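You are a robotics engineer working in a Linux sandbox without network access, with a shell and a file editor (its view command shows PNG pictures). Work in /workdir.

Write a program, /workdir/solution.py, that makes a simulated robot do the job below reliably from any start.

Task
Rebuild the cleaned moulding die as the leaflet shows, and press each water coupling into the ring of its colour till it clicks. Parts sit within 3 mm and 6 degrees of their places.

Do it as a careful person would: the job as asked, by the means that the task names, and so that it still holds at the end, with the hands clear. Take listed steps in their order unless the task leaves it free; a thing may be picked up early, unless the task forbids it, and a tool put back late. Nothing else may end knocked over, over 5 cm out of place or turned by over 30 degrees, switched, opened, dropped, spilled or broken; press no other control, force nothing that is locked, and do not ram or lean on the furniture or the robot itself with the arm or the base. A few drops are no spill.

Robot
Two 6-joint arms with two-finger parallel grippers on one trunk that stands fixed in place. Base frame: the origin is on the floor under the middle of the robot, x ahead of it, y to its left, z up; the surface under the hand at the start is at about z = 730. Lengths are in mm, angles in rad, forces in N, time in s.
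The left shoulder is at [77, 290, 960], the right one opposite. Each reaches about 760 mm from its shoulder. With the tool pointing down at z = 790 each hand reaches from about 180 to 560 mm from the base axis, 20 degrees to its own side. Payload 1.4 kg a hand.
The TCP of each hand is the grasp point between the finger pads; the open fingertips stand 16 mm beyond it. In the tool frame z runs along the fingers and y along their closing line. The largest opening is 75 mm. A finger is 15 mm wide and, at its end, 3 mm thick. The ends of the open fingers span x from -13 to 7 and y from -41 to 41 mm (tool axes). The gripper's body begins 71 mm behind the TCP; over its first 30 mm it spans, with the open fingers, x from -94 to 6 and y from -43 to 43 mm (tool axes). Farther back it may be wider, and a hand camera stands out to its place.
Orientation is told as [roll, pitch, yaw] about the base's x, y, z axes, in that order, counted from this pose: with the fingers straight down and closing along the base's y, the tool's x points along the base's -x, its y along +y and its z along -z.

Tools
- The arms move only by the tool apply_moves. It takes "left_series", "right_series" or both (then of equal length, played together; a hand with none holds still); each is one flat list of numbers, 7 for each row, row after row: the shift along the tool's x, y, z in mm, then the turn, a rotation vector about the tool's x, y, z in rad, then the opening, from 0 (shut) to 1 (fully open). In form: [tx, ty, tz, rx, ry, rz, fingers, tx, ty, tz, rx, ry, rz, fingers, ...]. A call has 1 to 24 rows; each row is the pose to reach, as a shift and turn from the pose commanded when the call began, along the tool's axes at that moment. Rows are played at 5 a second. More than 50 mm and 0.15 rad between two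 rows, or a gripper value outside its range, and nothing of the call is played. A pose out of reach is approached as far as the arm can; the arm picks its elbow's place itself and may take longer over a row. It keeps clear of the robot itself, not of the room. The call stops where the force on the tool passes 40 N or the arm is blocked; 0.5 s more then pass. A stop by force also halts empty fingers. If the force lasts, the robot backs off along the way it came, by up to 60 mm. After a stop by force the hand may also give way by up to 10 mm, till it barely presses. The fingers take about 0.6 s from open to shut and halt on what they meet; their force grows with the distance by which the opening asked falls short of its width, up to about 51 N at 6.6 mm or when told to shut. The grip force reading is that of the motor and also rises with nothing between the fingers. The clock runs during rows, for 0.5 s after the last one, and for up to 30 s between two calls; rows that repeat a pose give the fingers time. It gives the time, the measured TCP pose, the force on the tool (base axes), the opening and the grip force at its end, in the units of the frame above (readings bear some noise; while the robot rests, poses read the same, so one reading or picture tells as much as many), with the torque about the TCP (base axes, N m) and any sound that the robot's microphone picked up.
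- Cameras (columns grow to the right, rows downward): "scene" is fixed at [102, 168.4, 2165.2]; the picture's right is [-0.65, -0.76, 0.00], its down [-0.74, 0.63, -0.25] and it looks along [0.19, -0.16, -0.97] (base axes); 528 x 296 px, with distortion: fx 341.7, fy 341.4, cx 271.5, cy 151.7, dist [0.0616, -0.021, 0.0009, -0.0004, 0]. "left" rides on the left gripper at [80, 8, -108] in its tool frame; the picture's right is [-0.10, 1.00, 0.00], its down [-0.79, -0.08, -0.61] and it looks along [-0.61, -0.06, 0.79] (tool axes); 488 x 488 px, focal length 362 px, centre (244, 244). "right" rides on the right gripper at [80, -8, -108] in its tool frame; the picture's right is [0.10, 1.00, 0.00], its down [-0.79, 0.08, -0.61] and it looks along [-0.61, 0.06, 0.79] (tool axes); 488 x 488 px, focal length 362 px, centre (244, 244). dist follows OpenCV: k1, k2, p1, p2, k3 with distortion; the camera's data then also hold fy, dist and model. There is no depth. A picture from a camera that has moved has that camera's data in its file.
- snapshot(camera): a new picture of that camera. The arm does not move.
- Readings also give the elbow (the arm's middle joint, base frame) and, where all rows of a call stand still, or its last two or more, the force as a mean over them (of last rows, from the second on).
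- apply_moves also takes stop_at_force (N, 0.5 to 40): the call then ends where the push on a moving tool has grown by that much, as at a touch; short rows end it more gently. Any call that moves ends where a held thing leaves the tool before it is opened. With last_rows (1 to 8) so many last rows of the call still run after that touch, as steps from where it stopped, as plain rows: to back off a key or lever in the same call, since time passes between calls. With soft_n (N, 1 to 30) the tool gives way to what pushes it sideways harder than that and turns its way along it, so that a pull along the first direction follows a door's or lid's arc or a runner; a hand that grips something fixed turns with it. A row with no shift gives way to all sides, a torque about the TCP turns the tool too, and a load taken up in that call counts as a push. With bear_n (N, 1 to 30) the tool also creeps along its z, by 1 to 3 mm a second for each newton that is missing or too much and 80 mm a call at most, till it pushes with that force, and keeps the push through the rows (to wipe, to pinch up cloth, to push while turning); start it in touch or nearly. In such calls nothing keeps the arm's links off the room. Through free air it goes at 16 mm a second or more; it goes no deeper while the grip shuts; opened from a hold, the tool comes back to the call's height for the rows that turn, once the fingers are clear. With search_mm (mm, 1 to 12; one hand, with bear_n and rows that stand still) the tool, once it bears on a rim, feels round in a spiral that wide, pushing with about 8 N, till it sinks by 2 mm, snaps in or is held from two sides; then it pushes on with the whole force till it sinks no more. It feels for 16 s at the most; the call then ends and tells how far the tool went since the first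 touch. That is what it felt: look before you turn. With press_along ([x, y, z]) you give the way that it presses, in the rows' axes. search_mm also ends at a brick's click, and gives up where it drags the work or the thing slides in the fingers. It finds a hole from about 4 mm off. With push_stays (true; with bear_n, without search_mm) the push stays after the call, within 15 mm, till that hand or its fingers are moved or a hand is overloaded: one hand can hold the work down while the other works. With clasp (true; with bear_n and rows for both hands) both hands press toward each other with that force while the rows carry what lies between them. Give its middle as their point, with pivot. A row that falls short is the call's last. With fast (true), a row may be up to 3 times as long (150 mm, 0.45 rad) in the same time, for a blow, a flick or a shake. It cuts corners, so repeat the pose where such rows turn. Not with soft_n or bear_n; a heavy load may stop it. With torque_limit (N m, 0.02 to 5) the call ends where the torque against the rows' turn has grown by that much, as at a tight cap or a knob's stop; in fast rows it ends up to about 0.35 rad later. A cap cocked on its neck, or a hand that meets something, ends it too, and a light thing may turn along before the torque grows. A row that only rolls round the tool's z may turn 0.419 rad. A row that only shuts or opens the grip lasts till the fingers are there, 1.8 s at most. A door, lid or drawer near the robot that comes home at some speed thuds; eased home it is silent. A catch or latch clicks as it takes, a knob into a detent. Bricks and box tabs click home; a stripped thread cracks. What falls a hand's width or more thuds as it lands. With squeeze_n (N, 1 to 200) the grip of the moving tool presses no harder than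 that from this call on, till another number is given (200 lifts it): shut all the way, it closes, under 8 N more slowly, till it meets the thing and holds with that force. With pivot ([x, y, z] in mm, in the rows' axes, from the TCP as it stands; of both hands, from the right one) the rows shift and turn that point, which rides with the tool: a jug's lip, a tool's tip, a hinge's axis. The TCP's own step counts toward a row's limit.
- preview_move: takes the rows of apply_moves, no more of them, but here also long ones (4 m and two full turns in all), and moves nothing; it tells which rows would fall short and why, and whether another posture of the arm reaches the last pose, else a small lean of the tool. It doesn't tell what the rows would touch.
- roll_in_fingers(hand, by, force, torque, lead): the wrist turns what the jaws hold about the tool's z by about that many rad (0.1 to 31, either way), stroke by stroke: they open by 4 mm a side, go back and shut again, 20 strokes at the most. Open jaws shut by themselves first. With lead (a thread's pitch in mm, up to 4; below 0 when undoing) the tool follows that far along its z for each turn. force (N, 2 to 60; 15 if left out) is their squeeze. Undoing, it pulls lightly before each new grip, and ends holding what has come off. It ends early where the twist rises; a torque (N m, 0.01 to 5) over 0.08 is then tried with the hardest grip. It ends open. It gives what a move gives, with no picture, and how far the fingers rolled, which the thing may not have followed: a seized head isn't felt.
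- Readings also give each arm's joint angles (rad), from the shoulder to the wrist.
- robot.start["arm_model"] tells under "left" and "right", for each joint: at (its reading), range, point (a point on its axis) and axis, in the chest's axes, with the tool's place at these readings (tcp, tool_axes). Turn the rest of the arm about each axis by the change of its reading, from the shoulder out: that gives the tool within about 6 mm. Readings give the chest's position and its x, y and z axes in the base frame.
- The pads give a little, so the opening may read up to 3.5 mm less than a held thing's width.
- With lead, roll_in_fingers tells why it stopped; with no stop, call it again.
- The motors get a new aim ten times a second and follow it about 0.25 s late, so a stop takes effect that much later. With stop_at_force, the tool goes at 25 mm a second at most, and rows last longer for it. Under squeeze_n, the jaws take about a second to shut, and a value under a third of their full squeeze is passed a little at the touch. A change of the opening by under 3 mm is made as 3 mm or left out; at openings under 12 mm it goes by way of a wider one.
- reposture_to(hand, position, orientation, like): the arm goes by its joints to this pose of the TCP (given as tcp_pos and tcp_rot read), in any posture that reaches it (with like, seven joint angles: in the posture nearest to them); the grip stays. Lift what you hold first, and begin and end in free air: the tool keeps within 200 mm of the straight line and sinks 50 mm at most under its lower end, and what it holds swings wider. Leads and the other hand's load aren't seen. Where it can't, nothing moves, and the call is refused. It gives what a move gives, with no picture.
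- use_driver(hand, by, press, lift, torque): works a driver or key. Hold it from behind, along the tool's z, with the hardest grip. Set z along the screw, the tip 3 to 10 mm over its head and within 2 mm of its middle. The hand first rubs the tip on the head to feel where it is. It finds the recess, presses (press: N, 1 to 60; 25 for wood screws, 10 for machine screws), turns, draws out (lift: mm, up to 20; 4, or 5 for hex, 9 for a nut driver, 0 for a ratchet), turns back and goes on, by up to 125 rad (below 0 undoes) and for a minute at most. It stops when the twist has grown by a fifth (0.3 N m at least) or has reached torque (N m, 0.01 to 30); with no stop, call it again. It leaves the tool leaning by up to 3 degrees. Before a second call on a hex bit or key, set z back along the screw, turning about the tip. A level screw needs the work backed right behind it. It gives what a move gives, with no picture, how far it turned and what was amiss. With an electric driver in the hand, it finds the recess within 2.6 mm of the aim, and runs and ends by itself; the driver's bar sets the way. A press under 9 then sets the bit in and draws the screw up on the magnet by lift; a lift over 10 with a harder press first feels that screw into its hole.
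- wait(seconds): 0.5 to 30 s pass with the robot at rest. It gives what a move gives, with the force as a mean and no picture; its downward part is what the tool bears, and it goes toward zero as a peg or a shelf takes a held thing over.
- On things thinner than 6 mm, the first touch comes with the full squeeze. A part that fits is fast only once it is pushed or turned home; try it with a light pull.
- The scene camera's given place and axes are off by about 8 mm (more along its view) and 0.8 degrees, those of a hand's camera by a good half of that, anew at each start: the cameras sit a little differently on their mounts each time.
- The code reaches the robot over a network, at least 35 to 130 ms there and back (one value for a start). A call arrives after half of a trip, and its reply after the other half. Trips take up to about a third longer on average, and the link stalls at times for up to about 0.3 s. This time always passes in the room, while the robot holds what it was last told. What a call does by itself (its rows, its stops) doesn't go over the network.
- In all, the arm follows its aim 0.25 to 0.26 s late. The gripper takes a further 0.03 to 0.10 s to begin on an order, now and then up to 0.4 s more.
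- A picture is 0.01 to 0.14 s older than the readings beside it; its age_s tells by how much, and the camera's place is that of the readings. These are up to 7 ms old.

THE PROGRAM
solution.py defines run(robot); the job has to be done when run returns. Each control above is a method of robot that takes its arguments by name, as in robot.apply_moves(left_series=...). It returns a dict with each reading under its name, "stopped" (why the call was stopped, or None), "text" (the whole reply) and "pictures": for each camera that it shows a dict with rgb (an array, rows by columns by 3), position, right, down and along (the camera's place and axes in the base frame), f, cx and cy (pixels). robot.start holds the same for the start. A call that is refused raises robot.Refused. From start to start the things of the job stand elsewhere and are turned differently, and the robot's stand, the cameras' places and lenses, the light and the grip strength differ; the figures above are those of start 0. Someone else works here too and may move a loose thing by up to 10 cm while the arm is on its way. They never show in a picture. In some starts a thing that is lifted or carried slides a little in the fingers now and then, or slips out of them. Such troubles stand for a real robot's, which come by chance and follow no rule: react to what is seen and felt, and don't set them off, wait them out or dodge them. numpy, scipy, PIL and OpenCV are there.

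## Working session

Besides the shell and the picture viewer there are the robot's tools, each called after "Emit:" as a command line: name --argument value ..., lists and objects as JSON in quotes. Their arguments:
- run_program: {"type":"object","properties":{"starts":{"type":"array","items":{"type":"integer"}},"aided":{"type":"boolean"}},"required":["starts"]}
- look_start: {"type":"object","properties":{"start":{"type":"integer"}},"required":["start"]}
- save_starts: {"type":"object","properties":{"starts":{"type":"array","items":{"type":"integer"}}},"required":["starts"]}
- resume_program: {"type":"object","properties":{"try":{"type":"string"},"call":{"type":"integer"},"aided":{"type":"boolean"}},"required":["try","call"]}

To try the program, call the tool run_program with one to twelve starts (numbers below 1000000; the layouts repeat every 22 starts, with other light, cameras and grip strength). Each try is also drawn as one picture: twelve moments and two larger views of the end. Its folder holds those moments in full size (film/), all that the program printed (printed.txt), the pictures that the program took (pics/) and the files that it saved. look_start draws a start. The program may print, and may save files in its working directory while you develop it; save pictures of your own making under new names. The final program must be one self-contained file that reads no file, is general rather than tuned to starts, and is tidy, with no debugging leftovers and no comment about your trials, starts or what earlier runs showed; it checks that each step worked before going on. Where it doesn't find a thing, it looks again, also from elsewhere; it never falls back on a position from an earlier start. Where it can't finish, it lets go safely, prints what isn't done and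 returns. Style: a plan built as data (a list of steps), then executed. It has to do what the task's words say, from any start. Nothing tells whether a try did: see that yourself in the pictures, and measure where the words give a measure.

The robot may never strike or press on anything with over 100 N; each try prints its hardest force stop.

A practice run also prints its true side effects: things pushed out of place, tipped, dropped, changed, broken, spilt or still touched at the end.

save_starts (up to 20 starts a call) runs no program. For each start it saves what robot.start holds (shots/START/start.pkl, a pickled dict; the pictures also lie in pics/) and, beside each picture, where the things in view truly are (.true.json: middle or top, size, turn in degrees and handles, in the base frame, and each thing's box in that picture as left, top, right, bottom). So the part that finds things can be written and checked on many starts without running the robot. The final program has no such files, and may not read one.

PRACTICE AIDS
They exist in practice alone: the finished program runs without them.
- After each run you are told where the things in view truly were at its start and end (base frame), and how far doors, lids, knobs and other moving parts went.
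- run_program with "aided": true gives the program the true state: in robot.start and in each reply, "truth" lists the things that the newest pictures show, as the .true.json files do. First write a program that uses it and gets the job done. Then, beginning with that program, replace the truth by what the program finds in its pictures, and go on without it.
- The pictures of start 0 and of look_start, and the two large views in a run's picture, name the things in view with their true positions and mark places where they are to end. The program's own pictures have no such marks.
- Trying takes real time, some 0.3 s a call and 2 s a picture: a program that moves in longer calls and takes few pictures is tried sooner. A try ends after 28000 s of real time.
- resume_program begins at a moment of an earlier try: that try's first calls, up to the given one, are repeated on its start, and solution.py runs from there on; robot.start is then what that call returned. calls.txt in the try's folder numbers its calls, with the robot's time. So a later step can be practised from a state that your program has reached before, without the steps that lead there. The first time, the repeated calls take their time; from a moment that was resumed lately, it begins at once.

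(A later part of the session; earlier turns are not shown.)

```bash
cd /workdir && cat src/a_geom.py src/b_arm.py src/h_arm.py
```

```text
import contextlib
import functools
import itertools
import re
from collections import Counter
from dataclasses import dataclass

import cv2
import numpy as np
from scipy.optimize import least_squares
from scipy.spatial.transform import Rotation

# ----------------------------------------------------------------- geometry
# Frames are 4 x 4 matrices; most helpers also take stacks of them.

EX, EY, EZ = np.eye(3)
DOWN = np.diag([-1.0, 1.0, -1.0])


def norm(v):
    return np.linalg.norm(v, axis=-1)


def unit(v):
    v = np.asarray(v, float)
    return v / np.maximum(norm(v), 1e-12)[..., None]


def cross(a, b):
    a, b = np.asarray(a), np.asarray(b)
    return a[..., [1, 2, 0]] * b[..., [2, 0, 1]] - a[..., [2, 0, 1]] * b[..., [1, 2, 0]]


def wrap(angle, period=2 * np.pi):
    return (angle + period / 2) % period - period / 2


def turn(w):
    """Rotation matrix of a rotation vector."""
    w = np.asarray(w, float)
    if w.ndim == 1:
        return cv2.Rodrigues(w)[0]
    return Rotation.from_rotvec(w.reshape(-1, 3)).as_matrix().reshape(w.shape + (3,))


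def about(axis, angle):
    return turn(np.asarray(angle, float)[..., None] * axis)


def turn_of(R):
    """Rotation vector of a rotation matrix."""
    return Rotation.from_matrix(R).as_rotvec()


def frame(R=np.eye(3), p=(0, 0, 0)):
    R, p = np.asarray(R), np.asarray(p)
    T = np.zeros(np.broadcast_shapes(R.shape[:-2], p.shape[:-1]) + (4, 4))
    T[..., :3, :3], T[..., :3, 3], T[..., 3, 3] = R, p, 1
    return T


def inv(T):
    R = np.swapaxes(T[..., :3, :3], -1, -2)
    return frame(R, -(R @ T[..., :3, 3:])[..., 0])


def apply(T, points):
    """Points given in T's axes, in outer axes."""
    points = np.asarray(points, float)
    offset = T[..., :3, 3] if T.ndim == 2 or points.ndim == 1 else T[..., None, :3, 3]
    return points @ np.swapaxes(T[..., :3, :3], -1, -2) + offset


def nudged(T, x):
    """T shifted by x[:3] and turned by x[3:] about its own origin, both in outer axes."""
    return frame(turn(x[..., 3:6]) @ T[..., :3, :3], T[..., :3, 3] + x[..., :3])


def shifted(T, d):
    return frame(T[..., :3, :3], T[..., :3, 3] + d)


def difference(A, B):
    """The nudge that takes B to A."""
    spin = turn_of(A[..., :3, :3] @ np.swapaxes(B[..., :3, :3], -1, -2))
    return np.concatenate([A[..., :3, 3] - B[..., :3, 3], spin], -1)


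def nearest_rotation(M):
    u, _, v = np.linalg.svd(M)
    return u @ v


def swing(a, b):
    """The least rotation that takes direction a to direction b."""
    axis = cross(a, b)
    return about(unit(axis) if norm(axis) > 1e-9 else unit(cross(a, [0.3, 0.9, 0.1])), np.arctan2(norm(axis), a @ b))


def tool_axes(heading, lean=0.0, roll=0.0):
    """Fingers down, the camera looking along heading; lean swings the fingertips forward."""
    return about(EZ, heading) @ about(-EY, lean) @ about(EX, roll) @ DOWN


def combinations(*ranges):
    """Every combination of the values, as one flat array for each range."""
    return [a.ravel() for a in np.meshgrid(*ranges, indexing="ij")]


# --------------------------------------------------------------- kinematics

JOINTS = [0, 1, 3, 4, 5, 6]
STIFFNESS = np.array([80.0, 80.0, 80.0, 10.0, 10.0, 10.0])     # N m / rad
OPENING = 75.0


class Chain:
    """An arm as its motors read it, in the base frame."""

    def __init__(self, start, side):
        model = start["arm_model"][side]
        chest = frame(nearest_rotation(np.array(start["chest axes"], float).T), start["chest position"])
        self.at = np.array(model["at"])[JOINTS]
        self.low, self.high = np.array(model["range"])[JOINTS].T
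        self.points = apply(chest, np.array(model["point"])[JOINTS])
        self.axes = unit(np.array(model["axis"])[JOINTS]) @ chest[:3, :3].T
        self.tool = chest @ frame(nearest_rotation(np.array(model["tool_axes"]).T), model["tcp"])
        tool, points, axes = self.links(np.array([0, 0, np.pi / 2, np.pi / 2, np.pi / 2, 0]))
        self.sign = -np.sign(axes[0, 2])
        self.shoulder = np.r_[points[0, :2], points[1, 2]]
        self.offset, self.upper = points[1, 0] - points[0, 0], points[2, 2] - points[1, 2]
        forearm = points[3] - points[2]
        self.fore, self.crook = norm(forearm), np.arctan2(forearm[2], forearm[0])
        self.drop = points[3, 2] - points[4, 2]
        self.wrist = apply(inv(tool), points[3] - self.drop * EZ)

    def links(self, q):
        """The tool's frame, and a point and a direction for each joint's axis."""
        T, points, axes = frame(p=0 * q[..., :3]), [], []
        for i, (point, axis) in enumerate(zip(self.points, self.axes)):
            points.append(apply(T, point))
            axes.append(T[..., :3, :3] @ axis)
            R = T[..., :3, :3] @ about(axis, q[..., i] - self.at[i])
            T = frame(R, points[-1] - R @ point)
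        return T @ self.tool, np.stack(points, -2), np.stack(axes, -2)

    def forward(self, q):
        return self.links(q)[0]

    def levers(self, q, point):
        """How a point of the tool moves for each radian of each joint."""
        T, points, axes = self.links(q)
        return cross(axes, apply(T, point)[..., None, :] - points)

    def give(self, q, point):
        """How far (rad) the joints give under a newton that hangs on a point of the tool."""
        return self.levers(q, point)[..., 2] * 1e-3 / STIFFNESS

    def inverse(self, T):
        """Joint angles for a tool frame (elbow up); out of reach the elbow comes out stretched."""
        wrist = apply(T, self.wrist) - self.shoulder
        azimuth = np.arctan2(wrist[..., 1], wrist[..., 0])
        M = about(-EZ, azimuth) @ T[..., :3, :3] @ DOWN
        pitch, side = np.arctan2(M[..., 0, 2], M[..., 2, 2]), -np.arcsin(np.clip(M[..., 1, 2], -1, 1))
        out = norm(wrist[..., :2]) - self.offset + self.drop * np.sin(pitch)
        up = wrist[..., 2] + self.drop * np.cos(pitch)
        bend = (out ** 2 + up ** 2 - self.upper ** 2 - self.fore ** 2) / (2 * self.upper * self.fore)
        bend = np.arccos(np.clip(bend, -1, 1))
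        lift = np.arctan2(out, up) - np.arctan2(self.fore * np.sin(bend), self.upper + self.fore * np.cos(bend))
        elbow = bend + self.crook
        return np.stack([-self.sign * azimuth, lift, elbow, pitch + np.pi - lift - elbow,
                         np.pi / 2 + self.sign * side, self.sign * np.arctan2(M[..., 1, 0], M[..., 1, 1])], -1)

    def margin(self, q):
        """How far (rad) a posture is from the nearest end of a joint or from a stretched elbow."""
        ends = np.minimum(q - self.low, self.high - q).min(-1)
        return np.minimum(ends, (q[..., 2] - self.crook - 0.3) / 2)

    def weight_torques(self, q):
        """Rough gravity torques (N m); they bend the joints beyond what the motors read."""
        T, points, axes = self.links(q)
        weights = np.array([0, 1.5, 1.0, 0.5, 0.4, 0.7])[:, None] * 9.81e-3
        middles = np.concatenate([(points[..., :-1, :] + points[..., 1:, :]) / 2, apply(T, [[-35, 0, -100]])], -2)
        outer = np.triu(np.ones((6, 6)))
        return (cross(outer @ (weights * middles) - outer @ weights * points, -EZ) * axes).sum(-1)


class Calibration:
    """Where tool and camera truly are for given joint readings, learnt from pictures of the die.

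    Unknowns: joint offsets, the place of the arm's foot, the camera's mount, sag and play.
    The readings are zeroed at a middle pose, so joint offsets do not shift the tool there.
    """

    SPREAD = np.r_[0.01, 0.015, 0.015, 0.1, 0.04, 0.05, 25, 25, 4, 0.012, 0.015, 0.03, [6.0] * 3, [0.007] * 3,
                   1e-4, 0.001, 0.002, 0.005, 0.007, 0.003, [0.0008] * 6]
    USUAL = 1e-3 * np.r_[np.zeros(18), 0, 0.5, 1.1, 7, 17, 0.2, -2.2, -0.7, -0.3, -0.4, -0.6, -0.4]

    def __init__(self, chain, mount, base):
        self.chain, self.nominal, self.base = chain, mount, base
        middle = chain.inverse(frame(DOWN, [390, chain.shoulder[1], 790]))
        self.zeroing = chain.levers(middle, np.zeros(3)).T
        self.x = self.USUAL
        self.samples, self.mounts = [], []
        self.local = np.eye(4)      # what the latest picture adds to the model, for the moves that follow it

    def foot(self, x):
        middle = frame(p=self.chain.points[0])
        return self.base @ nudged(middle, x[6:12]) @ inv(middle)

    def mount(self, x=None):
        return nudged(self.nominal, (self.x if x is None else x)[12:18])

    def model(self, q, trend, torques, x):
        bent = q + x[:6] + x[18:24] * torques + x[24:30] * trend
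        return self.foot(x) @ shifted(self.chain.forward(bent), -self.zeroing @ x[:6])

    def tool(self, q, trend=0.0):
        return self.local @ self.model(q, trend, self.chain.weight_torques(q), self.x)

    def joints(self, tool):
        """The readings at which the tool truly stands at this frame."""
        true = inv(self.local @ self.foot(self.x)) @ tool
        q = self.chain.inverse(shifted(true, self.zeroing @ self.x[:6])) - self.x[:6]
        return q - self.x[18:24] * self.chain.weight_torques(q)

    def margin(self, tool):
        """The joints' room (rad) at this frame: both the true angles and the readings need it."""
        true = inv(self.foot(self.x)) @ tool
        read = self.chain.inverse(shifted(true, self.zeroing @ self.x[:6])) - self.x[:6]
        return np.minimum(self.chain.margin(self.chain.inverse(true)), self.chain.margin(read))

    def learn(self, q, trend, camera, covariance):
        """Adds a measured camera frame with the covariance of its nudge."""
        slack = np.eye(6)
        slack[:3, 3:] = -np.cross(np.eye(3), 150 * camera[:3, 2]).T
        noise = covariance + slack @ np.diag([0.35] * 3 + [0.0013] * 3) ** 2 @ slack.T
        self.samples.append((q, trend, camera, np.linalg.inv(np.linalg.cholesky(noise))))
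        self.fit()

    def learn_mount(self, mount, covariance):
        """Adds a measured frame of the camera on the tool."""
        noise = covariance + np.diag([0.15] * 3 + [0.001] * 3) ** 2
        self.mounts.append((mount, np.linalg.inv(np.linalg.cholesky(noise))))
        self.fit()

    def fit(self):
        q, trend, cameras, whiten = (np.array(column) for column in zip(*self.samples))
        torques = self.chain.weight_torques(q)

        def misfit(z):
            x = self.USUAL + z * self.SPREAD
            misses = whiten @ difference(self.model(q, trend, torques, x) @ self.mount(x), cameras)[..., None]
            rows = np.concatenate([misses.ravel()] + [w @ difference(self.mount(x), m) for m, w in self.mounts])
            return np.r_[rows / (1 + (rows / 4) ** 2) ** 0.25, z]

        z = least_squares(misfit, (self.x - self.USUAL) / self.SPREAD, max_nfev=15, ftol=1e-4).x
        self.x = self.USUAL + z * self.SPREAD


# -------------------------------------------------------------- moving an arm

ROWS_PER_CALL = 24
FRICTION = 1e-3 * np.array([4, 10.5, 9, 7, 3, 4])       # rad, by which the joints trail their command
TREMBLE = 0.018 * np.array([0.6, 1, -1, 1, 1, 1])       # rad, a little more than the joints stick


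class Trouble(Exception):
    """Something did not go as planned."""


class Stopped(Trouble):
    """An arm did not get where it was told to go."""


class Dropped(Trouble):
    """A hand that should hold a part is empty."""


def trunk_room(tools, shoulder):
    """How far the hand, at frames in the base frame, stays from the robot's cross-beam and its own foot."""
    points = apply(tools, [[0, 0, 0], [-44, 0, -70], [-44, 0, -220], [80, 0, -108]])
    beam = np.hypot(np.maximum(points[..., 0] - 145, 0), points[..., 2] - 840) - [72, 96, 126, 48]
    return np.minimum(beam, norm(points[..., :2] - shoulder[:2]) - [135, 160, 150, 100]).min(-1)


class Arm:
    """One arm, moved in world coordinates through its calibration."""

    def __init__(self, robot, side, base):
        self.robot, self.side, self.sign = robot, side, 1 if side == "left" else -1
        self.reply, self.chain = robot.start, Chain(robot.start, side)
        picture = robot.start["pictures"][side]
        self.lens = Lens(picture)
        self.cal = Calibration(self.chain, inv(self.read) @ picture_frame(picture), base)
        self.posture = self.command = self.q            # where the joints should be, and what they are told
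        self.trim, self.trend = np.zeros((2, 6))        # what they are told on top, and which way they last went
        self.force, self.point = 0.0, np.zeros(3)       # the upward force (N) that a point of the tool exerts
        self.opening, self.in_step, self.refused, self.clicks = OPENING, True, [], 0

    def reading(self, name):
        return np.array(self.reply[f"{self.side}_{name}"], float)

    @property
    def read(self):
        return frame(Rotation.from_euler("xyz", self.reading("tcp_rot")).as_matrix() @ DOWN, self.reading("tcp_pos"))

    @property
    def q(self):
        return self.chain.inverse(self.read)

    @property
    def gap(self):
        return float(self.reading("finger_gap"))

    @property
    def tool(self):
        return self.cal.tool(self.q, self.trend)

    @property
    def aim(self):
        """Where the tool was last told to be."""
        return self.cal.tool(self.posture)

    @property
    def foot(self):
        return apply(self.cal.foot(self.cal.x), self.chain.shoulder)

    def radial(self, point):
        return np.arctan2(*(point - self.foot).T[1::-1])

    def rows(self, commands):
        moves = inv(self.chain.forward(self.command)) @ self.chain.forward(commands)
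        turns = turn_of(moves[:, :3, :3])
        for before, after in zip(turns, turns[1:]):
            if norm(after - before) > np.pi:
                after -= 2 * np.pi * unit(after)
        table = np.c_[moves[:, :3, 3], turns, np.full(len(moves), self.opening / OPENING)]
        return {f"{self.side}_series": table.ravel().tolist()}

    def send(self, commands):
        """Gives the joints their commands, one a row."""
        while len(commands):
            count = max(1, (np.abs(commands[:ROWS_PER_CALL] - self.command).sum(1) < 2.5).cumprod().sum())
            self.reply = self.robot.apply_moves(**self.rows(commands[:count]))
            self.command, commands, text = commands[count - 1], commands[count:], self.reply["text"]
            self.clicks += bool(re.search("heard.*(snap|click)", text))
            if self.reply["stopped"] or "out of reach" in text:
                self.lose_command()
                kind = Dropped if "left the tool" in text else Stopped
                raise kind(f"{self.side} arm: {(self.reply['stopped'] or 'out of reach').split(';')[0]}")
            if self.opening == 0 and self.gap < 3:
                self.posture = self.q
                raise Dropped(f"the {self.side} hand is empty")

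    def play(self, postures, force=None, shake=None):
        """Goes through postures, one a row, while the force changes evenly.

        Each joint is told more by what friction and force take from it.
        """
        postures, force = np.asarray(postures), self.force if force is None else force
        trends = np.array(list(itertools.accumulate(np.diff([self.posture, *postures], axis=0) / 0.002,
                                                    lambda trend, step: np.clip(trend + step, -1, 1), initial=self.trend)))
        forces = np.linspace(self.force, force, len(postures) + 1)[1:, None]
        commands = postures + self.trim + forces * self.chain.give(postures, self.point)
        self.force, self.posture, self.trend = force, postures[-1], trends[-1] * (shake is None)
        self.send(commands + (trends[1:] * FRICTION if shake is None else shake))

    def bear(self, force, rows=2):
        """Changes the upward force, where the tool stands."""
        self.play([self.posture] * rows, force)

    def relax(self):
        """Takes off whatever the joints push with."""
        self.posture, self.trend = self.q, np.zeros(6)
        self.bear(0.0)

    def lose_command(self):
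        """After the robot has stopped by itself, the measured pose has to stand in for the commanded one."""
        self.posture = self.command = self.q
        self.force, self.trim, self.trend, self.in_step = 0.0, np.zeros(6), np.zeros(6), False

    def regain_command(self):
        tool = self.chain.forward(self.command)
        with contextlib.suppress(self.robot.Refused):
            self.reply = self.robot.reposture_to(
                hand=self.side, position=tool[:3, 3].tolist(), like=self.reading("joint angles").tolist(),
                orientation=Rotation.from_matrix(tool[:3, :3] @ DOWN).as_euler("xyz").tolist())
            self.in_step = True

    def way(self, start, end, pace):
        """Postures along a line in joint space, at most pace mm apart."""
        ends = self.chain.forward(np.linspace(start, end, 9))
        moves = difference(ends[1:], ends[:-1])
        count = 8 * max(norm(moves[:, :3]).max() / pace, norm(moves[:, 3:]).max() / 0.12)
        return np.linspace(start, end, int(max(count, np.abs(end - start).max() / 0.13)) + 2)[1:]

    def line(self, start, end, pace):
        """Postures along a straight line between two frames."""
        move = difference(end, start)
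        count = int(max(norm(move[:3]) / pace, norm(move[3:]) / 0.08)) + 1
        return self.cal.joints(nudged(start, np.arange(1, count + 1)[:, None] / count * move))

    def slide(self, tool, pace=5.0, force=None):
        """Moves along a straight line."""
        self.play(self.line(self.aim, tool, pace), force)

    def go(self, tool, heights, load=np.zeros((0, 3))):
        """Travels to a frame over whatever stands in the way; False if no way is found."""
        if not self.in_step:
            self.regain_command()
        for across in itertools.islice(self.routes(tool, heights, load), 5):
            postures = [*self.line(self.aim, across[0], 20)]
            for q in self.cal.joints(across[1:]):
                postures += [postures[-1], *self.way(postures[-1], q, 25 if len(load) else 40)]
            postures += [postures[-1]] * 2 + [*self.line(across[-1], tool, 15)] + [self.cal.joints(tool)] * 2
            some = np.array(postures)[np.linspace(0, len(postures) - 1, 20).astype(int)]
            if "fall short" not in self.robot.preview_move(**self.rows(some))["text"]:
                self.trim = np.zeros(6)
                try:
                    self.play(postures)
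                    return True
                except Stopped as trouble:
                    print(trouble)
                    break
        self.refused.append(tool)
        return False

    def tremble(self):
        """Comes to rest with a dying shake, which frees the joints from their friction."""
        swings = np.repeat(np.linspace(1, 0, 10) * (-1.0) ** np.arange(10), 2)
        self.play([self.posture] * len(swings), shake=swings[:, None] * TREMBLE)

    def miss(self, point):
        """What a point of the tool lacks of being where it should be."""
        return apply(self.aim, point) - apply(self.tool, point)

    def make_up(self, nudge):
        """Tells the joints that much more from now on."""
        self.trim = self.trim + self.cal.joints(nudged(self.aim, nudge)) - self.cal.joints(self.aim)

    def settle(self, tool, point):
        """Brings a point of the tool to rest where this frame has it."""
        self.slide(tool, 10)
        for _ in range(3):
            self.tremble()
            if norm(self.miss(point) * [1, 1, 0.2]) < 1.2:
                break
            self.make_up(0.7 * difference(self.aim, self.tool))

    def creep(self, tool, point):
        """Steers a point of the tool down along a straight line in small steps; False if something holds it up."""
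        for posture in self.line(self.aim, tool, 3):
            self.play([posture])
            if self.miss(point)[2] < -7:
                return False
            self.make_up(np.r_[np.clip(0.45 * self.miss(point), -1, 1), 0, 0, 0])
        return True

    def approach(self, tool, point, within, back=EZ):
        """Creeps to a frame, and again from a little farther back as long as it ends too far aside."""
        for tries_left in (2, 1, 0):
            if not self.creep(tool, point):
                return False
            if norm(self.miss(point)[:2]) < within or not tries_left:
                return True
            self.slide(shifted(tool, 11 * back))

    def grip(self, opening, rows=3):
        self.opening = float(np.clip(opening, 0, OPENING))
        self.send(np.array([self.command] * rows))

    def look(self):
        picture = self.robot.snapshot(camera=self.side)["pictures"][self.side]
        mount = self.cal.mount()
        view = View(picture["rgb"], self.lens, self.tool @ mount, self.lens.free(mount, self.gap))
        view.readings = self.q, self.trend
        return view

    def can_reach(self, tools, least=0.05):
        """Whether the joints have room at these frames, the hand is clear of the robot and none was refused."""
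        room = trunk_room(inv(self.cal.foot(self.cal.x)) @ tools, self.chain.shoulder)
        good = (self.cal.margin(tools) > least) & (room > 0)
        close = good & (room < 60)
        if close.any():
            good[close] = trunk_room(self.chain.forward(self.cal.joints(tools[close])), self.chain.shoulder) > 0
        for refused in self.refused if least > 0 else []:
            good &= (norm(tools[:, :3, 3] - refused[:3, 3]) > 60) | ((tools[:, :3, :3] * refused[:3, :3]).sum((1, 2)) < 2.9)
        return good

    def ascent(self, tool, level):
        """Frames on the way from this one up to a level: straight up as far as the arm reaches, then drawn in."""
        upright = shifted(tool, steps(0, max(level - tool[2, 3], 0), 5)[:, None] * EZ)
        reached = (self.cal.margin(upright) > 0.01).cumprod().sum()
        if reached == len(upright):
            return upright[-1:]
        drawn = shifted(upright[-1], steps(10, 120, 10)[:, None] * unit((self.foot - tool[:3, 3]) * [1, 1, 0]))
        return np.array([upright[max(reached - 1, 0)], drawn[(self.cal.margin(drawn) > 0.03).argmax()]])

    def routes(self, tool, heights, load):
        """Yields the frames to pass between rising from here and sinking to a frame, no higher than needed."""
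        start, points = self.aim, np.vstack([hand_points(max(self.opening, self.gap), self.cal.mount()), load])
        heights, bearing = heights.grown(8), (self.radial(start[:3, 3]) + self.radial(tool[:3, 3])) / 2
        middle = frame(tool_axes(bearing, 0.15), self.foot + 330 * (turn(bearing * EZ) @ EX))
        for strict, level in itertools.product((True, False), (-20, 5, 30, 50, 70, 90, 110, 135, 160)):
            up, down = self.ascent(start, level), self.ascent(tool, level)[::-1]
            middle[2, 3] = max(level, 100)
            for across in (np.array([*up, *down]), np.array([*up, middle, *down])):
                corners = self.cal.joints(across[0 if strict else len(up) - 1:])
                passed = self.cal.tool(np.vstack([np.linspace(a, b, 50) for a, b in zip(corners, corners[1:])]))
                if (self.can_reach(passed[3:], 0.0 if strict else -0.05).all()
                        and heights.headroom(apply(passed, points)).min() > 13):
                    yield across
```

```bash
cd /workdir && cat src/c_solids.py src/d_bench.py src/d_parts.py src/e_hand.py
```

```text
# ------------------------------------------------------------------- shapes
# A shape's origin is its middle and its z points up when it is fitted.
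# An outline is a pair of arrays: points on edges, and the edges' directions there.

def rectangle(x, y, z, length, width, pitch=5.0):
    points, tangents = [], []
    for along, across, a, b in ((EX, EY, length, width), (EY, EX, width, length)):
        n = max(3, int(a / pitch))
        t = ((np.arange(n) + 0.5) / n - 0.5) * (a - 2)
        for sign in (-1, 1):
            points.append([x, y, z] + t[:, None] * along + sign * b / 2 * across)
            tangents.append(np.tile(along, (n, 1)))
    return np.vstack(points), np.vstack(tangents)


def circle(x, y, z, r, n=16):
    a = np.arange(n) * 2 * np.pi / n
    return np.c_[x + r * np.cos(a), y + r * np.sin(a), z + 0 * a], np.c_[-np.sin(a), np.cos(a), 0 * a]


def line(a, b, pitch):
    a, b = np.asarray(a, float), np.asarray(b, float)
    n = max(1, round(norm(b - a) / pitch))
    return a + (np.arange(n)[:, None] + 0.5) / n * (b - a), np.tile(unit(b - a), (n, 1))


def joined(outlines):
    return tuple(np.concatenate(column) for column in zip(*outlines))


def steps(low, high, pitch):
    return np.linspace(low, high, max(2, int(np.ceil(abs(high - low) / pitch)) + 1))


class Box:
    """A block; holes are (x, y, radius) in its top, and its lower edges may be chamfered."""

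    def __init__(self, size, colour, holes=(), chamfer=0.0):
        self.half, self.holes = np.array(size) / 2, holes
        self.height, self.reach = size[2], norm(self.half)
        x, y, z = self.half
        levels = [(0, z), (0, chamfer - z)] + [(chamfer, -z)] * (chamfer > 0)
        rims = np.array([[[a * (x - inset), b * (y - inset), level] for a, b in ((1, 1), (1, -1), (-1, -1), (-1, 1))]
                         for inset, level in levels])
        pairs = [(rim[i - 1], rim[i]) for rim in rims for i in range(4)] + list(zip(rims[0], rims[1]))
        pitch = max(3.0, max(size) / 25)
        self.edges = joined([line(a, b, pitch) for a, b in pairs] + [circle(a, b, z, r, 12) for a, b, r in holes])
        self.corners = rims.reshape(-1, 3)
        sides = [EX, EY, -EX, -EY]
        self.normals = unit(sides + [EZ, -EZ] + [side - EZ for side in sides] * (chamfer > 0))
        self.offsets = (self.corners @ self.normals.T).max(0)
        points = np.column_stack(combinations(*[np.linspace(2.5 - h, h - 2.5, n) for h, n in zip(self.half, (4, 4, 3))]))
        self.core = points, [colour] * len(points)
        points = np.column_stack(combinations(*[(-h - 4, -0.6 * h, 0.6 * h, h + 4) for h in self.half]))
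        points = points[(np.abs(points) > self.half).sum(1) == 1]
        self.halo = points, [colour] * len(points)

    def distance(self, points):
        beyond = np.abs(points) - self.half
        return norm(np.maximum(beyond, 0)) + np.minimum(beyond.max(-1), 0)

    def span(self, origins, rays, shrink=0.0):
        """Where rays enter and leave the block, in multiples of their length."""
        closing = rays @ self.normals.T
        closing = np.where(np.abs(closing) < 1e-9, 1e-9, closing)
        meeting = (self.offsets - shrink - origins @ self.normals.T) / closing
        return np.where(closing < 0, meeting, -np.inf).max(-1), np.where(closing > 0, meeting, np.inf).min(-1)

    def hides(self, eye, points):
        enter, leave = self.span(points, eye - points, 0.1)
        return (enter < leave) & (leave > 0) & (enter < 1)

    def outline(self, eye):
        points, tangents = self.edges
        seen = ~self.hides(eye, points)
        return points[seen], tangents[seen]

    def skin(self, pitch):
        faces = []
        for i in range(3):
            ranges = [(-h, h) if j == i else steps(-h, h, pitch) for j, h in enumerate(self.half)]
            faces.append(np.column_stack(combinations(*ranges)))
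        return np.vstack(faces)


class Turned:
    """A round part; its profile lists (height, radius, colour from there on) from the bottom up."""

    def __init__(self, profile, bore=0.0):
        self.height = profile[-1][0]
        self.z = np.array([p[0] for p in profile]) - self.height / 2 + 1e-6 * np.arange(len(profile))
        self.r = np.array([p[1] for p in profile], float)
        self.colours = [p[2] for p in profile[:-1]]
        self.reach = np.hypot(self.z, self.r).max()
        self.half = np.array([self.r.max(), self.r.max(), self.height / 2])
        rims = [circle(0, 0, z, r, int(8 + 1.6 * r)) for z, r in zip(self.z, self.r)]
        self.edges = joined(rims + [circle(0, 0, z, bore, 10) for z in self.z[[0, -1]] if bore])
        flanks = [line([r0, 0, z0], [r1, 0, z1], 2.0)
                  for z0, z1, r0, r1 in zip(self.z, self.z[1:], self.r, self.r[1:]) if z1 - z0 > 1.5]
        self.flanks = joined(flanks)
        self.corners = joined([circle(0, 0, z, r, 32) for z, r in zip(self.z, self.r)])[0]
        levels = np.linspace(2 - self.half[2], self.half[2] - 2, 12)
        points = joined([circle(0, 0, z, 0.8 * self.radius(z) - 1.8, 4) for z in levels])[0]
        self.core = self.painted(points)
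        ends = [circle(0, 0, z + 5 * np.sign(z), 2, 3) for z in self.z[[0, -1]]]
        self.halo = self.painted(joined([circle(0, 0, z, self.radius(z) + 3.5, 5) for z in levels] + ends)[0])

    def painted(self, points):
        return points, [self.colours[i - 1] for i in np.searchsorted(self.z[:-1], points[:, 2]).clip(1)]

    def radius(self, z):
        return np.interp(z, self.z, self.r)

    def distance(self, points):
        ends = np.abs(points[..., 2]) - self.height / 2
        return np.maximum(norm(points[..., :2]) - self.radius(points[..., 2]), ends)

    def hides(self, eye, points):
        rays = unit(eye - points)
        middle = -(points * rays).sum(-1)
        room = self.reach ** 2 + middle ** 2 - (points ** 2).sum(-1)
        near = (room > 0) & (middle > -np.sqrt(np.abs(room)))
        root = np.sqrt(room[near])
        first, last = np.maximum(middle[near] - root, 0), middle[near] + root
        along = first[:, None] + (last - first)[:, None] * np.linspace(0.1, 1, 20) ** 1.5
        hidden = np.zeros(len(points), bool)
        hidden[near] = (self.distance(points[near, None] + along[..., None] * rays[near, None]) < -0.15).any(1)
        return hidden

    def outline(self, eye):
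        (r, _, z), (dr, _, dz) = self.flanks[0].T, self.flanks[1].T
        cosine = (r + dr / dz * (eye[2] - z)) / max(norm(eye[:2]), 1e-6)
        pieces, grazed = [self.edges], np.abs(cosine) < 0.98
        for sign in (-1, 1):
            angle = np.arctan2(eye[1], eye[0]) + sign * np.arccos(np.clip(cosine, -1, 1))
            c, s = np.cos(angle), np.sin(angle)
            pieces.append((np.c_[r * c, r * s, z][grazed], np.c_[dr * c, dr * s, dz][grazed]))
        points, tangents = joined(pieces)
        seen = ~self.hides(eye, points)
        return points[seen], tangents[seen]

    def skin(self, pitch):
        path = np.c_[np.r_[0, self.r, 0], self.z[[0, *range(len(self.z)), -1]]]
        rings = np.vstack([a + steps(0, 1, pitch / norm(b - a))[:, None] * (b - a) for a, b in zip(path, path[1:])])
        return np.vstack([circle(0, 0, z, r, int(2 * np.pi * r / pitch) + 3)[0] for r, z in rings])


class Thing:
    """A shape at a place in the world."""

    def __init__(self, shape, pose, name=""):
        self.shape, self.pose, self.name = shape, pose, name

    @property
    def middle(self):
        return self.pose[:3, 3]

    def distance(self, points):
        return self.shape.distance(apply(inv(self.pose), points))

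    def hides(self, eye, points):
        back = inv(self.pose)
        return self.shape.hides(apply(back, eye), apply(back, points))

    def outline(self, eye):
        points, tangents = self.shape.outline(apply(inv(self.pose), eye))
        return apply(self.pose, points), tangents @ self.pose[:3, :3].T


class Heights:
    """How high things stand, seen from above in cells of a millimetre."""

    CORNER, SIZE = np.array([-340, -720]), np.array([780, 1440])

    def __init__(self, cells):
        self.cells = cells

    @classmethod
    def table(cls):
        cells = np.full(cls.SIZE, TABLE, np.float32)
        cells[:TABLE_FRONT - 6 - cls.CORNER[0]] -= 20
        return cls(cells)

    @classmethod
    def index(cls, points):
        cell = np.clip(np.rint(points[..., :2] - cls.CORNER).astype(int), 0, cls.SIZE - 1)
        return cell[..., 0], cell[..., 1]

    def at(self, points):
        return self.cells[self.index(points)]

    def plus(self, things):
        cells = self.cells.copy()
        for thing in things:
            if isinstance(thing.shape, Turned):
                points = apply(thing.pose, thing.shape.skin(0.7))
                np.maximum.at(cells, self.index(points), points[:, 2])
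                continue
            corners = np.rint(apply(thing.pose, thing.shape.corners))
            x, y = combinations(*[np.arange(c.min(), c.max() + 1) for c in corners.T[:2]])
            points = np.c_[x, y, 0 * x]
            enter, leave = thing.shape.span(apply(inv(thing.pose), points), thing.pose[2, :3], -0.01)
            np.maximum.at(cells, self.index(points[enter < leave]), leave[enter < leave])
        return Heights(cells)

    def grown(self, radius):
        size = 2 * radius + 1
        kernel = cv2.getStructuringElement(cv2.MORPH_ELLIPSE if radius < 8 else cv2.MORPH_RECT, (size, size))
        return Heights(cv2.dilate(self.cells, kernel))

    def headroom(self, points):
        """How far the lowest of each set of points is above what stands under it."""
        return (points[..., 2] - self.at(points)).min(-1)


# ------------------------------------------------------- the die and its bench
# The world frame is the die's: origin in the middle of its top, x towards the rings, z up.

BENCH_HEIGHT = 730.0
MAT, TABLE, TABLE_FRONT = -35.0, -43.0, -230
RINGS = [("blue", 58, 60), ("red", 58, 20), ("red", 58, -20), ("blue", 58, -60)]
PILLAR_HOLES = [(x, y, 9.3 if x < 0 < y else 7.2) for x in (56, -56) for y in (108, -108)]
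LABEL = (-61, -54)
LEAFLET_TILT = np.radians(60.3)


def standing(shape, x, y, z, name=""):
    return Thing(shape, frame(p=[x, y, z + shape.height / 2]), name)


DIE = standing(Box((160, 260, 35), "grey"), 0, 0, MAT)
BOARD = standing(Box((319, 840, 8), "mat"), -30, 0, TABLE)
STICKER = standing(Box((16, 114, 0.2), "white"), -178, 0, MAT)
RACKS = [standing(Box((86, 146, 16), "white", [(x, y, 3.7) for x in (-30, 30) for y in (-60, 0, 60)]), 20, 290, MAT),
         standing(Box((27, 177, 13), "white", [(0, y, 4.4) for y in (-75, -25, 25, 75)]), -20, -285, MAT),
         standing(Box((30, 30, 19), "white", [(0, 0, 5.9)]), -105, -215, MAT)]
RACKS += [standing(Box((2 * r + 18, 2 * r + 18, 21), "white", [(0, 0, r - 0.1)]), 60, y, MAT)
          for y, r in ((-210, 7), (-260, 7), (-310, 9), (-360, 7))]


def over_die(point):
    return DIE.distance(point * [1, 1, 0]) < 1


def die_outline(filled=()):
    """The edges on the die's top, but for those of the places that are filled."""
    marks = [((0, y), rectangle(0, y, 0, 45, 45)) for y in (-60, 0, 60)]
    marks += [((0, y), rectangle(0, y, 0, 33, 19, 4)) for y in (-108, 108)]
    marks += [((x, y), circle(x, y, 0, r)) for x, y, r in PILLAR_HOLES]
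    marks += [((-54, 0), circle(-54, 0, 0, 6.3))]
    free = [edge for at, edge in marks if all(norm(np.subtract(at, f[:2])) > 8 for f in filled)]
    rings = [circle(x + 0.2, y, 0, 11.25, 20) for _, x, y in RINGS]
    return joined([rectangle(0, 0, 0, 160, 260), rectangle(*LABEL, 0, 18, 48)] + rings + free)


def top_edges(thing):
    x, y, z = thing.middle + thing.shape.half[2] * EZ
    rim = rectangle(x, y, z, *2 * thing.shape.half[:2], 6 + thing.shape.reach / 60)
    return joined([rim] + [circle(x + dx, y + dy, z, r, 12) for dx, dy, r in thing.shape.holes])


def landmarks(filled=()):
    return joined([die_outline(filled)] + [top_edges(thing) for thing in RACKS + [BOARD]])


def pin(length, colour):
    return Turned([(0, 2.3, colour), (1.8, 3.6, colour), (15, 3.6, colour), (15, 6, colour), (length - 4, 6, colour),
                   (length, 4.5, colour)])


def pillar(r):
    return Turned([(0, r - 1.5, "grey"), (1.6, r - 0.15, "grey"), (20, r - 0.15, "grey"), (20, r + 3.4, "grey"),
                   (24, r + 3.4, "grey"), (24, r + 1, "grey"), (66, r + 1, "grey"), (72, r - 1.5, "grey")])


def coupling(colour):
    return Turned([(0, 3, "brass"), (1.5, 4.2, "brass"), (12, 4.2, colour), (12, 8.4, colour), (28, 8.4, "brass"),
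                   (28, 4.5, "brass"), (34, 4.5, "brass"), (34, 5.5, "brass"), (37, 5.5, "brass"), (38, 4.5, "brass")], 2.5)


def insert(colour):
    return Box((44, 44, 30), colour, [(-12, 0, 4.1), (12, 0, 4.1)], 1.8)


SPRUE = Turned([(0, 4.5, "brass"), (1.3, 5.6, "brass"), (18, 5.6, "brass"), (18, 14, "brass"), (30, 14, "brass"),
                (31, 13.3, "brass")], 2.6)

# In the order in which they are easiest to tell from everything else.
SHAPES = {"copper insert": insert("copper"), "brass insert": insert("brass"), "steel insert": insert("grey"),
          "lock block": Box((31.5, 17.5, 29.8), "black", (), 1.9), "sprue bush": SPRUE,
          "blue water coupling": coupling("blue"), "red water coupling": coupling("red"),
          "guide pillar": pillar(7), "thick guide pillar": pillar(9),
          "tall core pin": pin(47, "black"), "short core pin": pin(33, "grey")}


def weight(shape):
    """Roughly, in newtons."""
    if isinstance(shape, Box):
        return 8e-5 * np.prod(2 * shape.half)
    return 8e-5 * np.pi * np.diff(shape.z) @ (shape.r[1:] * shape.r[:-1])


# ------------------------------------------------------------------ the hand
# In tool axes; y is counted outwards from the pad.

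FINGER_EDGE = np.array([[6.7, 24.1, -54.3], [6.7, 6.9, -13.4], [6.7, 3.7, 4.7], [6.7, 2.0, 13.6], [5.5, -0.2, 14.1],
                        [-4.6, -0.25, 14.0], [-17.8, -0.05, 0.4], [-31.0, 0.2, -19.1], [-42.0, 0.0, -44.3]])
FINGER_TIP, FINGER_FRONT = 15.5, 7.0


def finger_back(z):
    """How far the blade of a finger spreads away from the camera."""
    return np.interp(z, [-44, -39, -28, 0, FINGER_TIP], [-95, -70, -50, -19, -4.5])


def finger_points():
    points = []
    for z in (FINGER_TIP, 10, 3, -6, -17, -28, -39, -44, -55):
        thickness = np.interp(z, [-54, -13, 0, FINGER_TIP], [25, 7.5, 5.2, 3])
        for x in steps(finger_back(z), FINGER_FRONT, np.interp(z, [-44, 3], [15, 6])):
            points += [[x, y, z] for y in (0, thickness)]
    return np.array(points)


FINGER = finger_points()
PALM = np.column_stack(combinations(steps(-104, 14, 15), steps(-55, 55, 14), [-58]))
WRIST = np.column_stack(combinations([-110, -44, 22], [-65, 0, 65], [-110, -180, -250]))


def both_fingers(points, gap):
    return [(points + [0, gap / 2, 0]) * [1, side, 1] for side in (-1, 1)]


def body_points(mount):
    """Points on the outside of the gripper's body and its camera."""
    camera = apply(mount, np.column_stack(combinations([-16, 0, 16], [-16, 0, 16], [4, -28])))
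    stalk = np.column_stack(combinations(steps(10, 80, 12), [-12, 12], [-118]))
    return np.vstack([PALM, WRIST, camera, stalk])


def hand_points(gap, mount):
    return np.vstack(both_fingers(FINGER, gap) + [body_points(mount)])


def finger_outline():
    edge = joined([line(a, b, 1.5) for a, b in zip(FINGER_EDGE, FINGER_EDGE[1:])])
    points, tangents = (column[edge[0][:, 2] > -36] for column in edge)
    return np.vstack(both_fingers(points, OPENING)), np.vstack(both_fingers(tangents, 0))


def hand_cover(gap, front_only):
    """Patches, in tool axes, that together cover what the hand hides from its camera.

    Only the fingers' fronts can hide a part that is between them.
    """
    front = [[FINGER_FRONT, 0, z] for z in (14.3, -54)]
    tip, root = np.vstack([FINGER_EDGE[1:5], front]), np.vstack([FINGER_EDGE[:2], front[1], [7, 0, -13.4]])
    base = [[7, 26, -54], [7, 26, -75], [7, 0, -75], [7, 0, -54], [-20, 0, -75]]
    patches = [tip, root] + ([] if front_only else [np.vstack([FINGER_EDGE[4:], [[-42, 0, -70]], front]), base])
    rail = np.column_stack(combinations([-20, 14], [-70, 70], [-64, -85]))
    return [side for patch in patches for side in both_fingers(np.array(patch), gap)] + [rail]
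```

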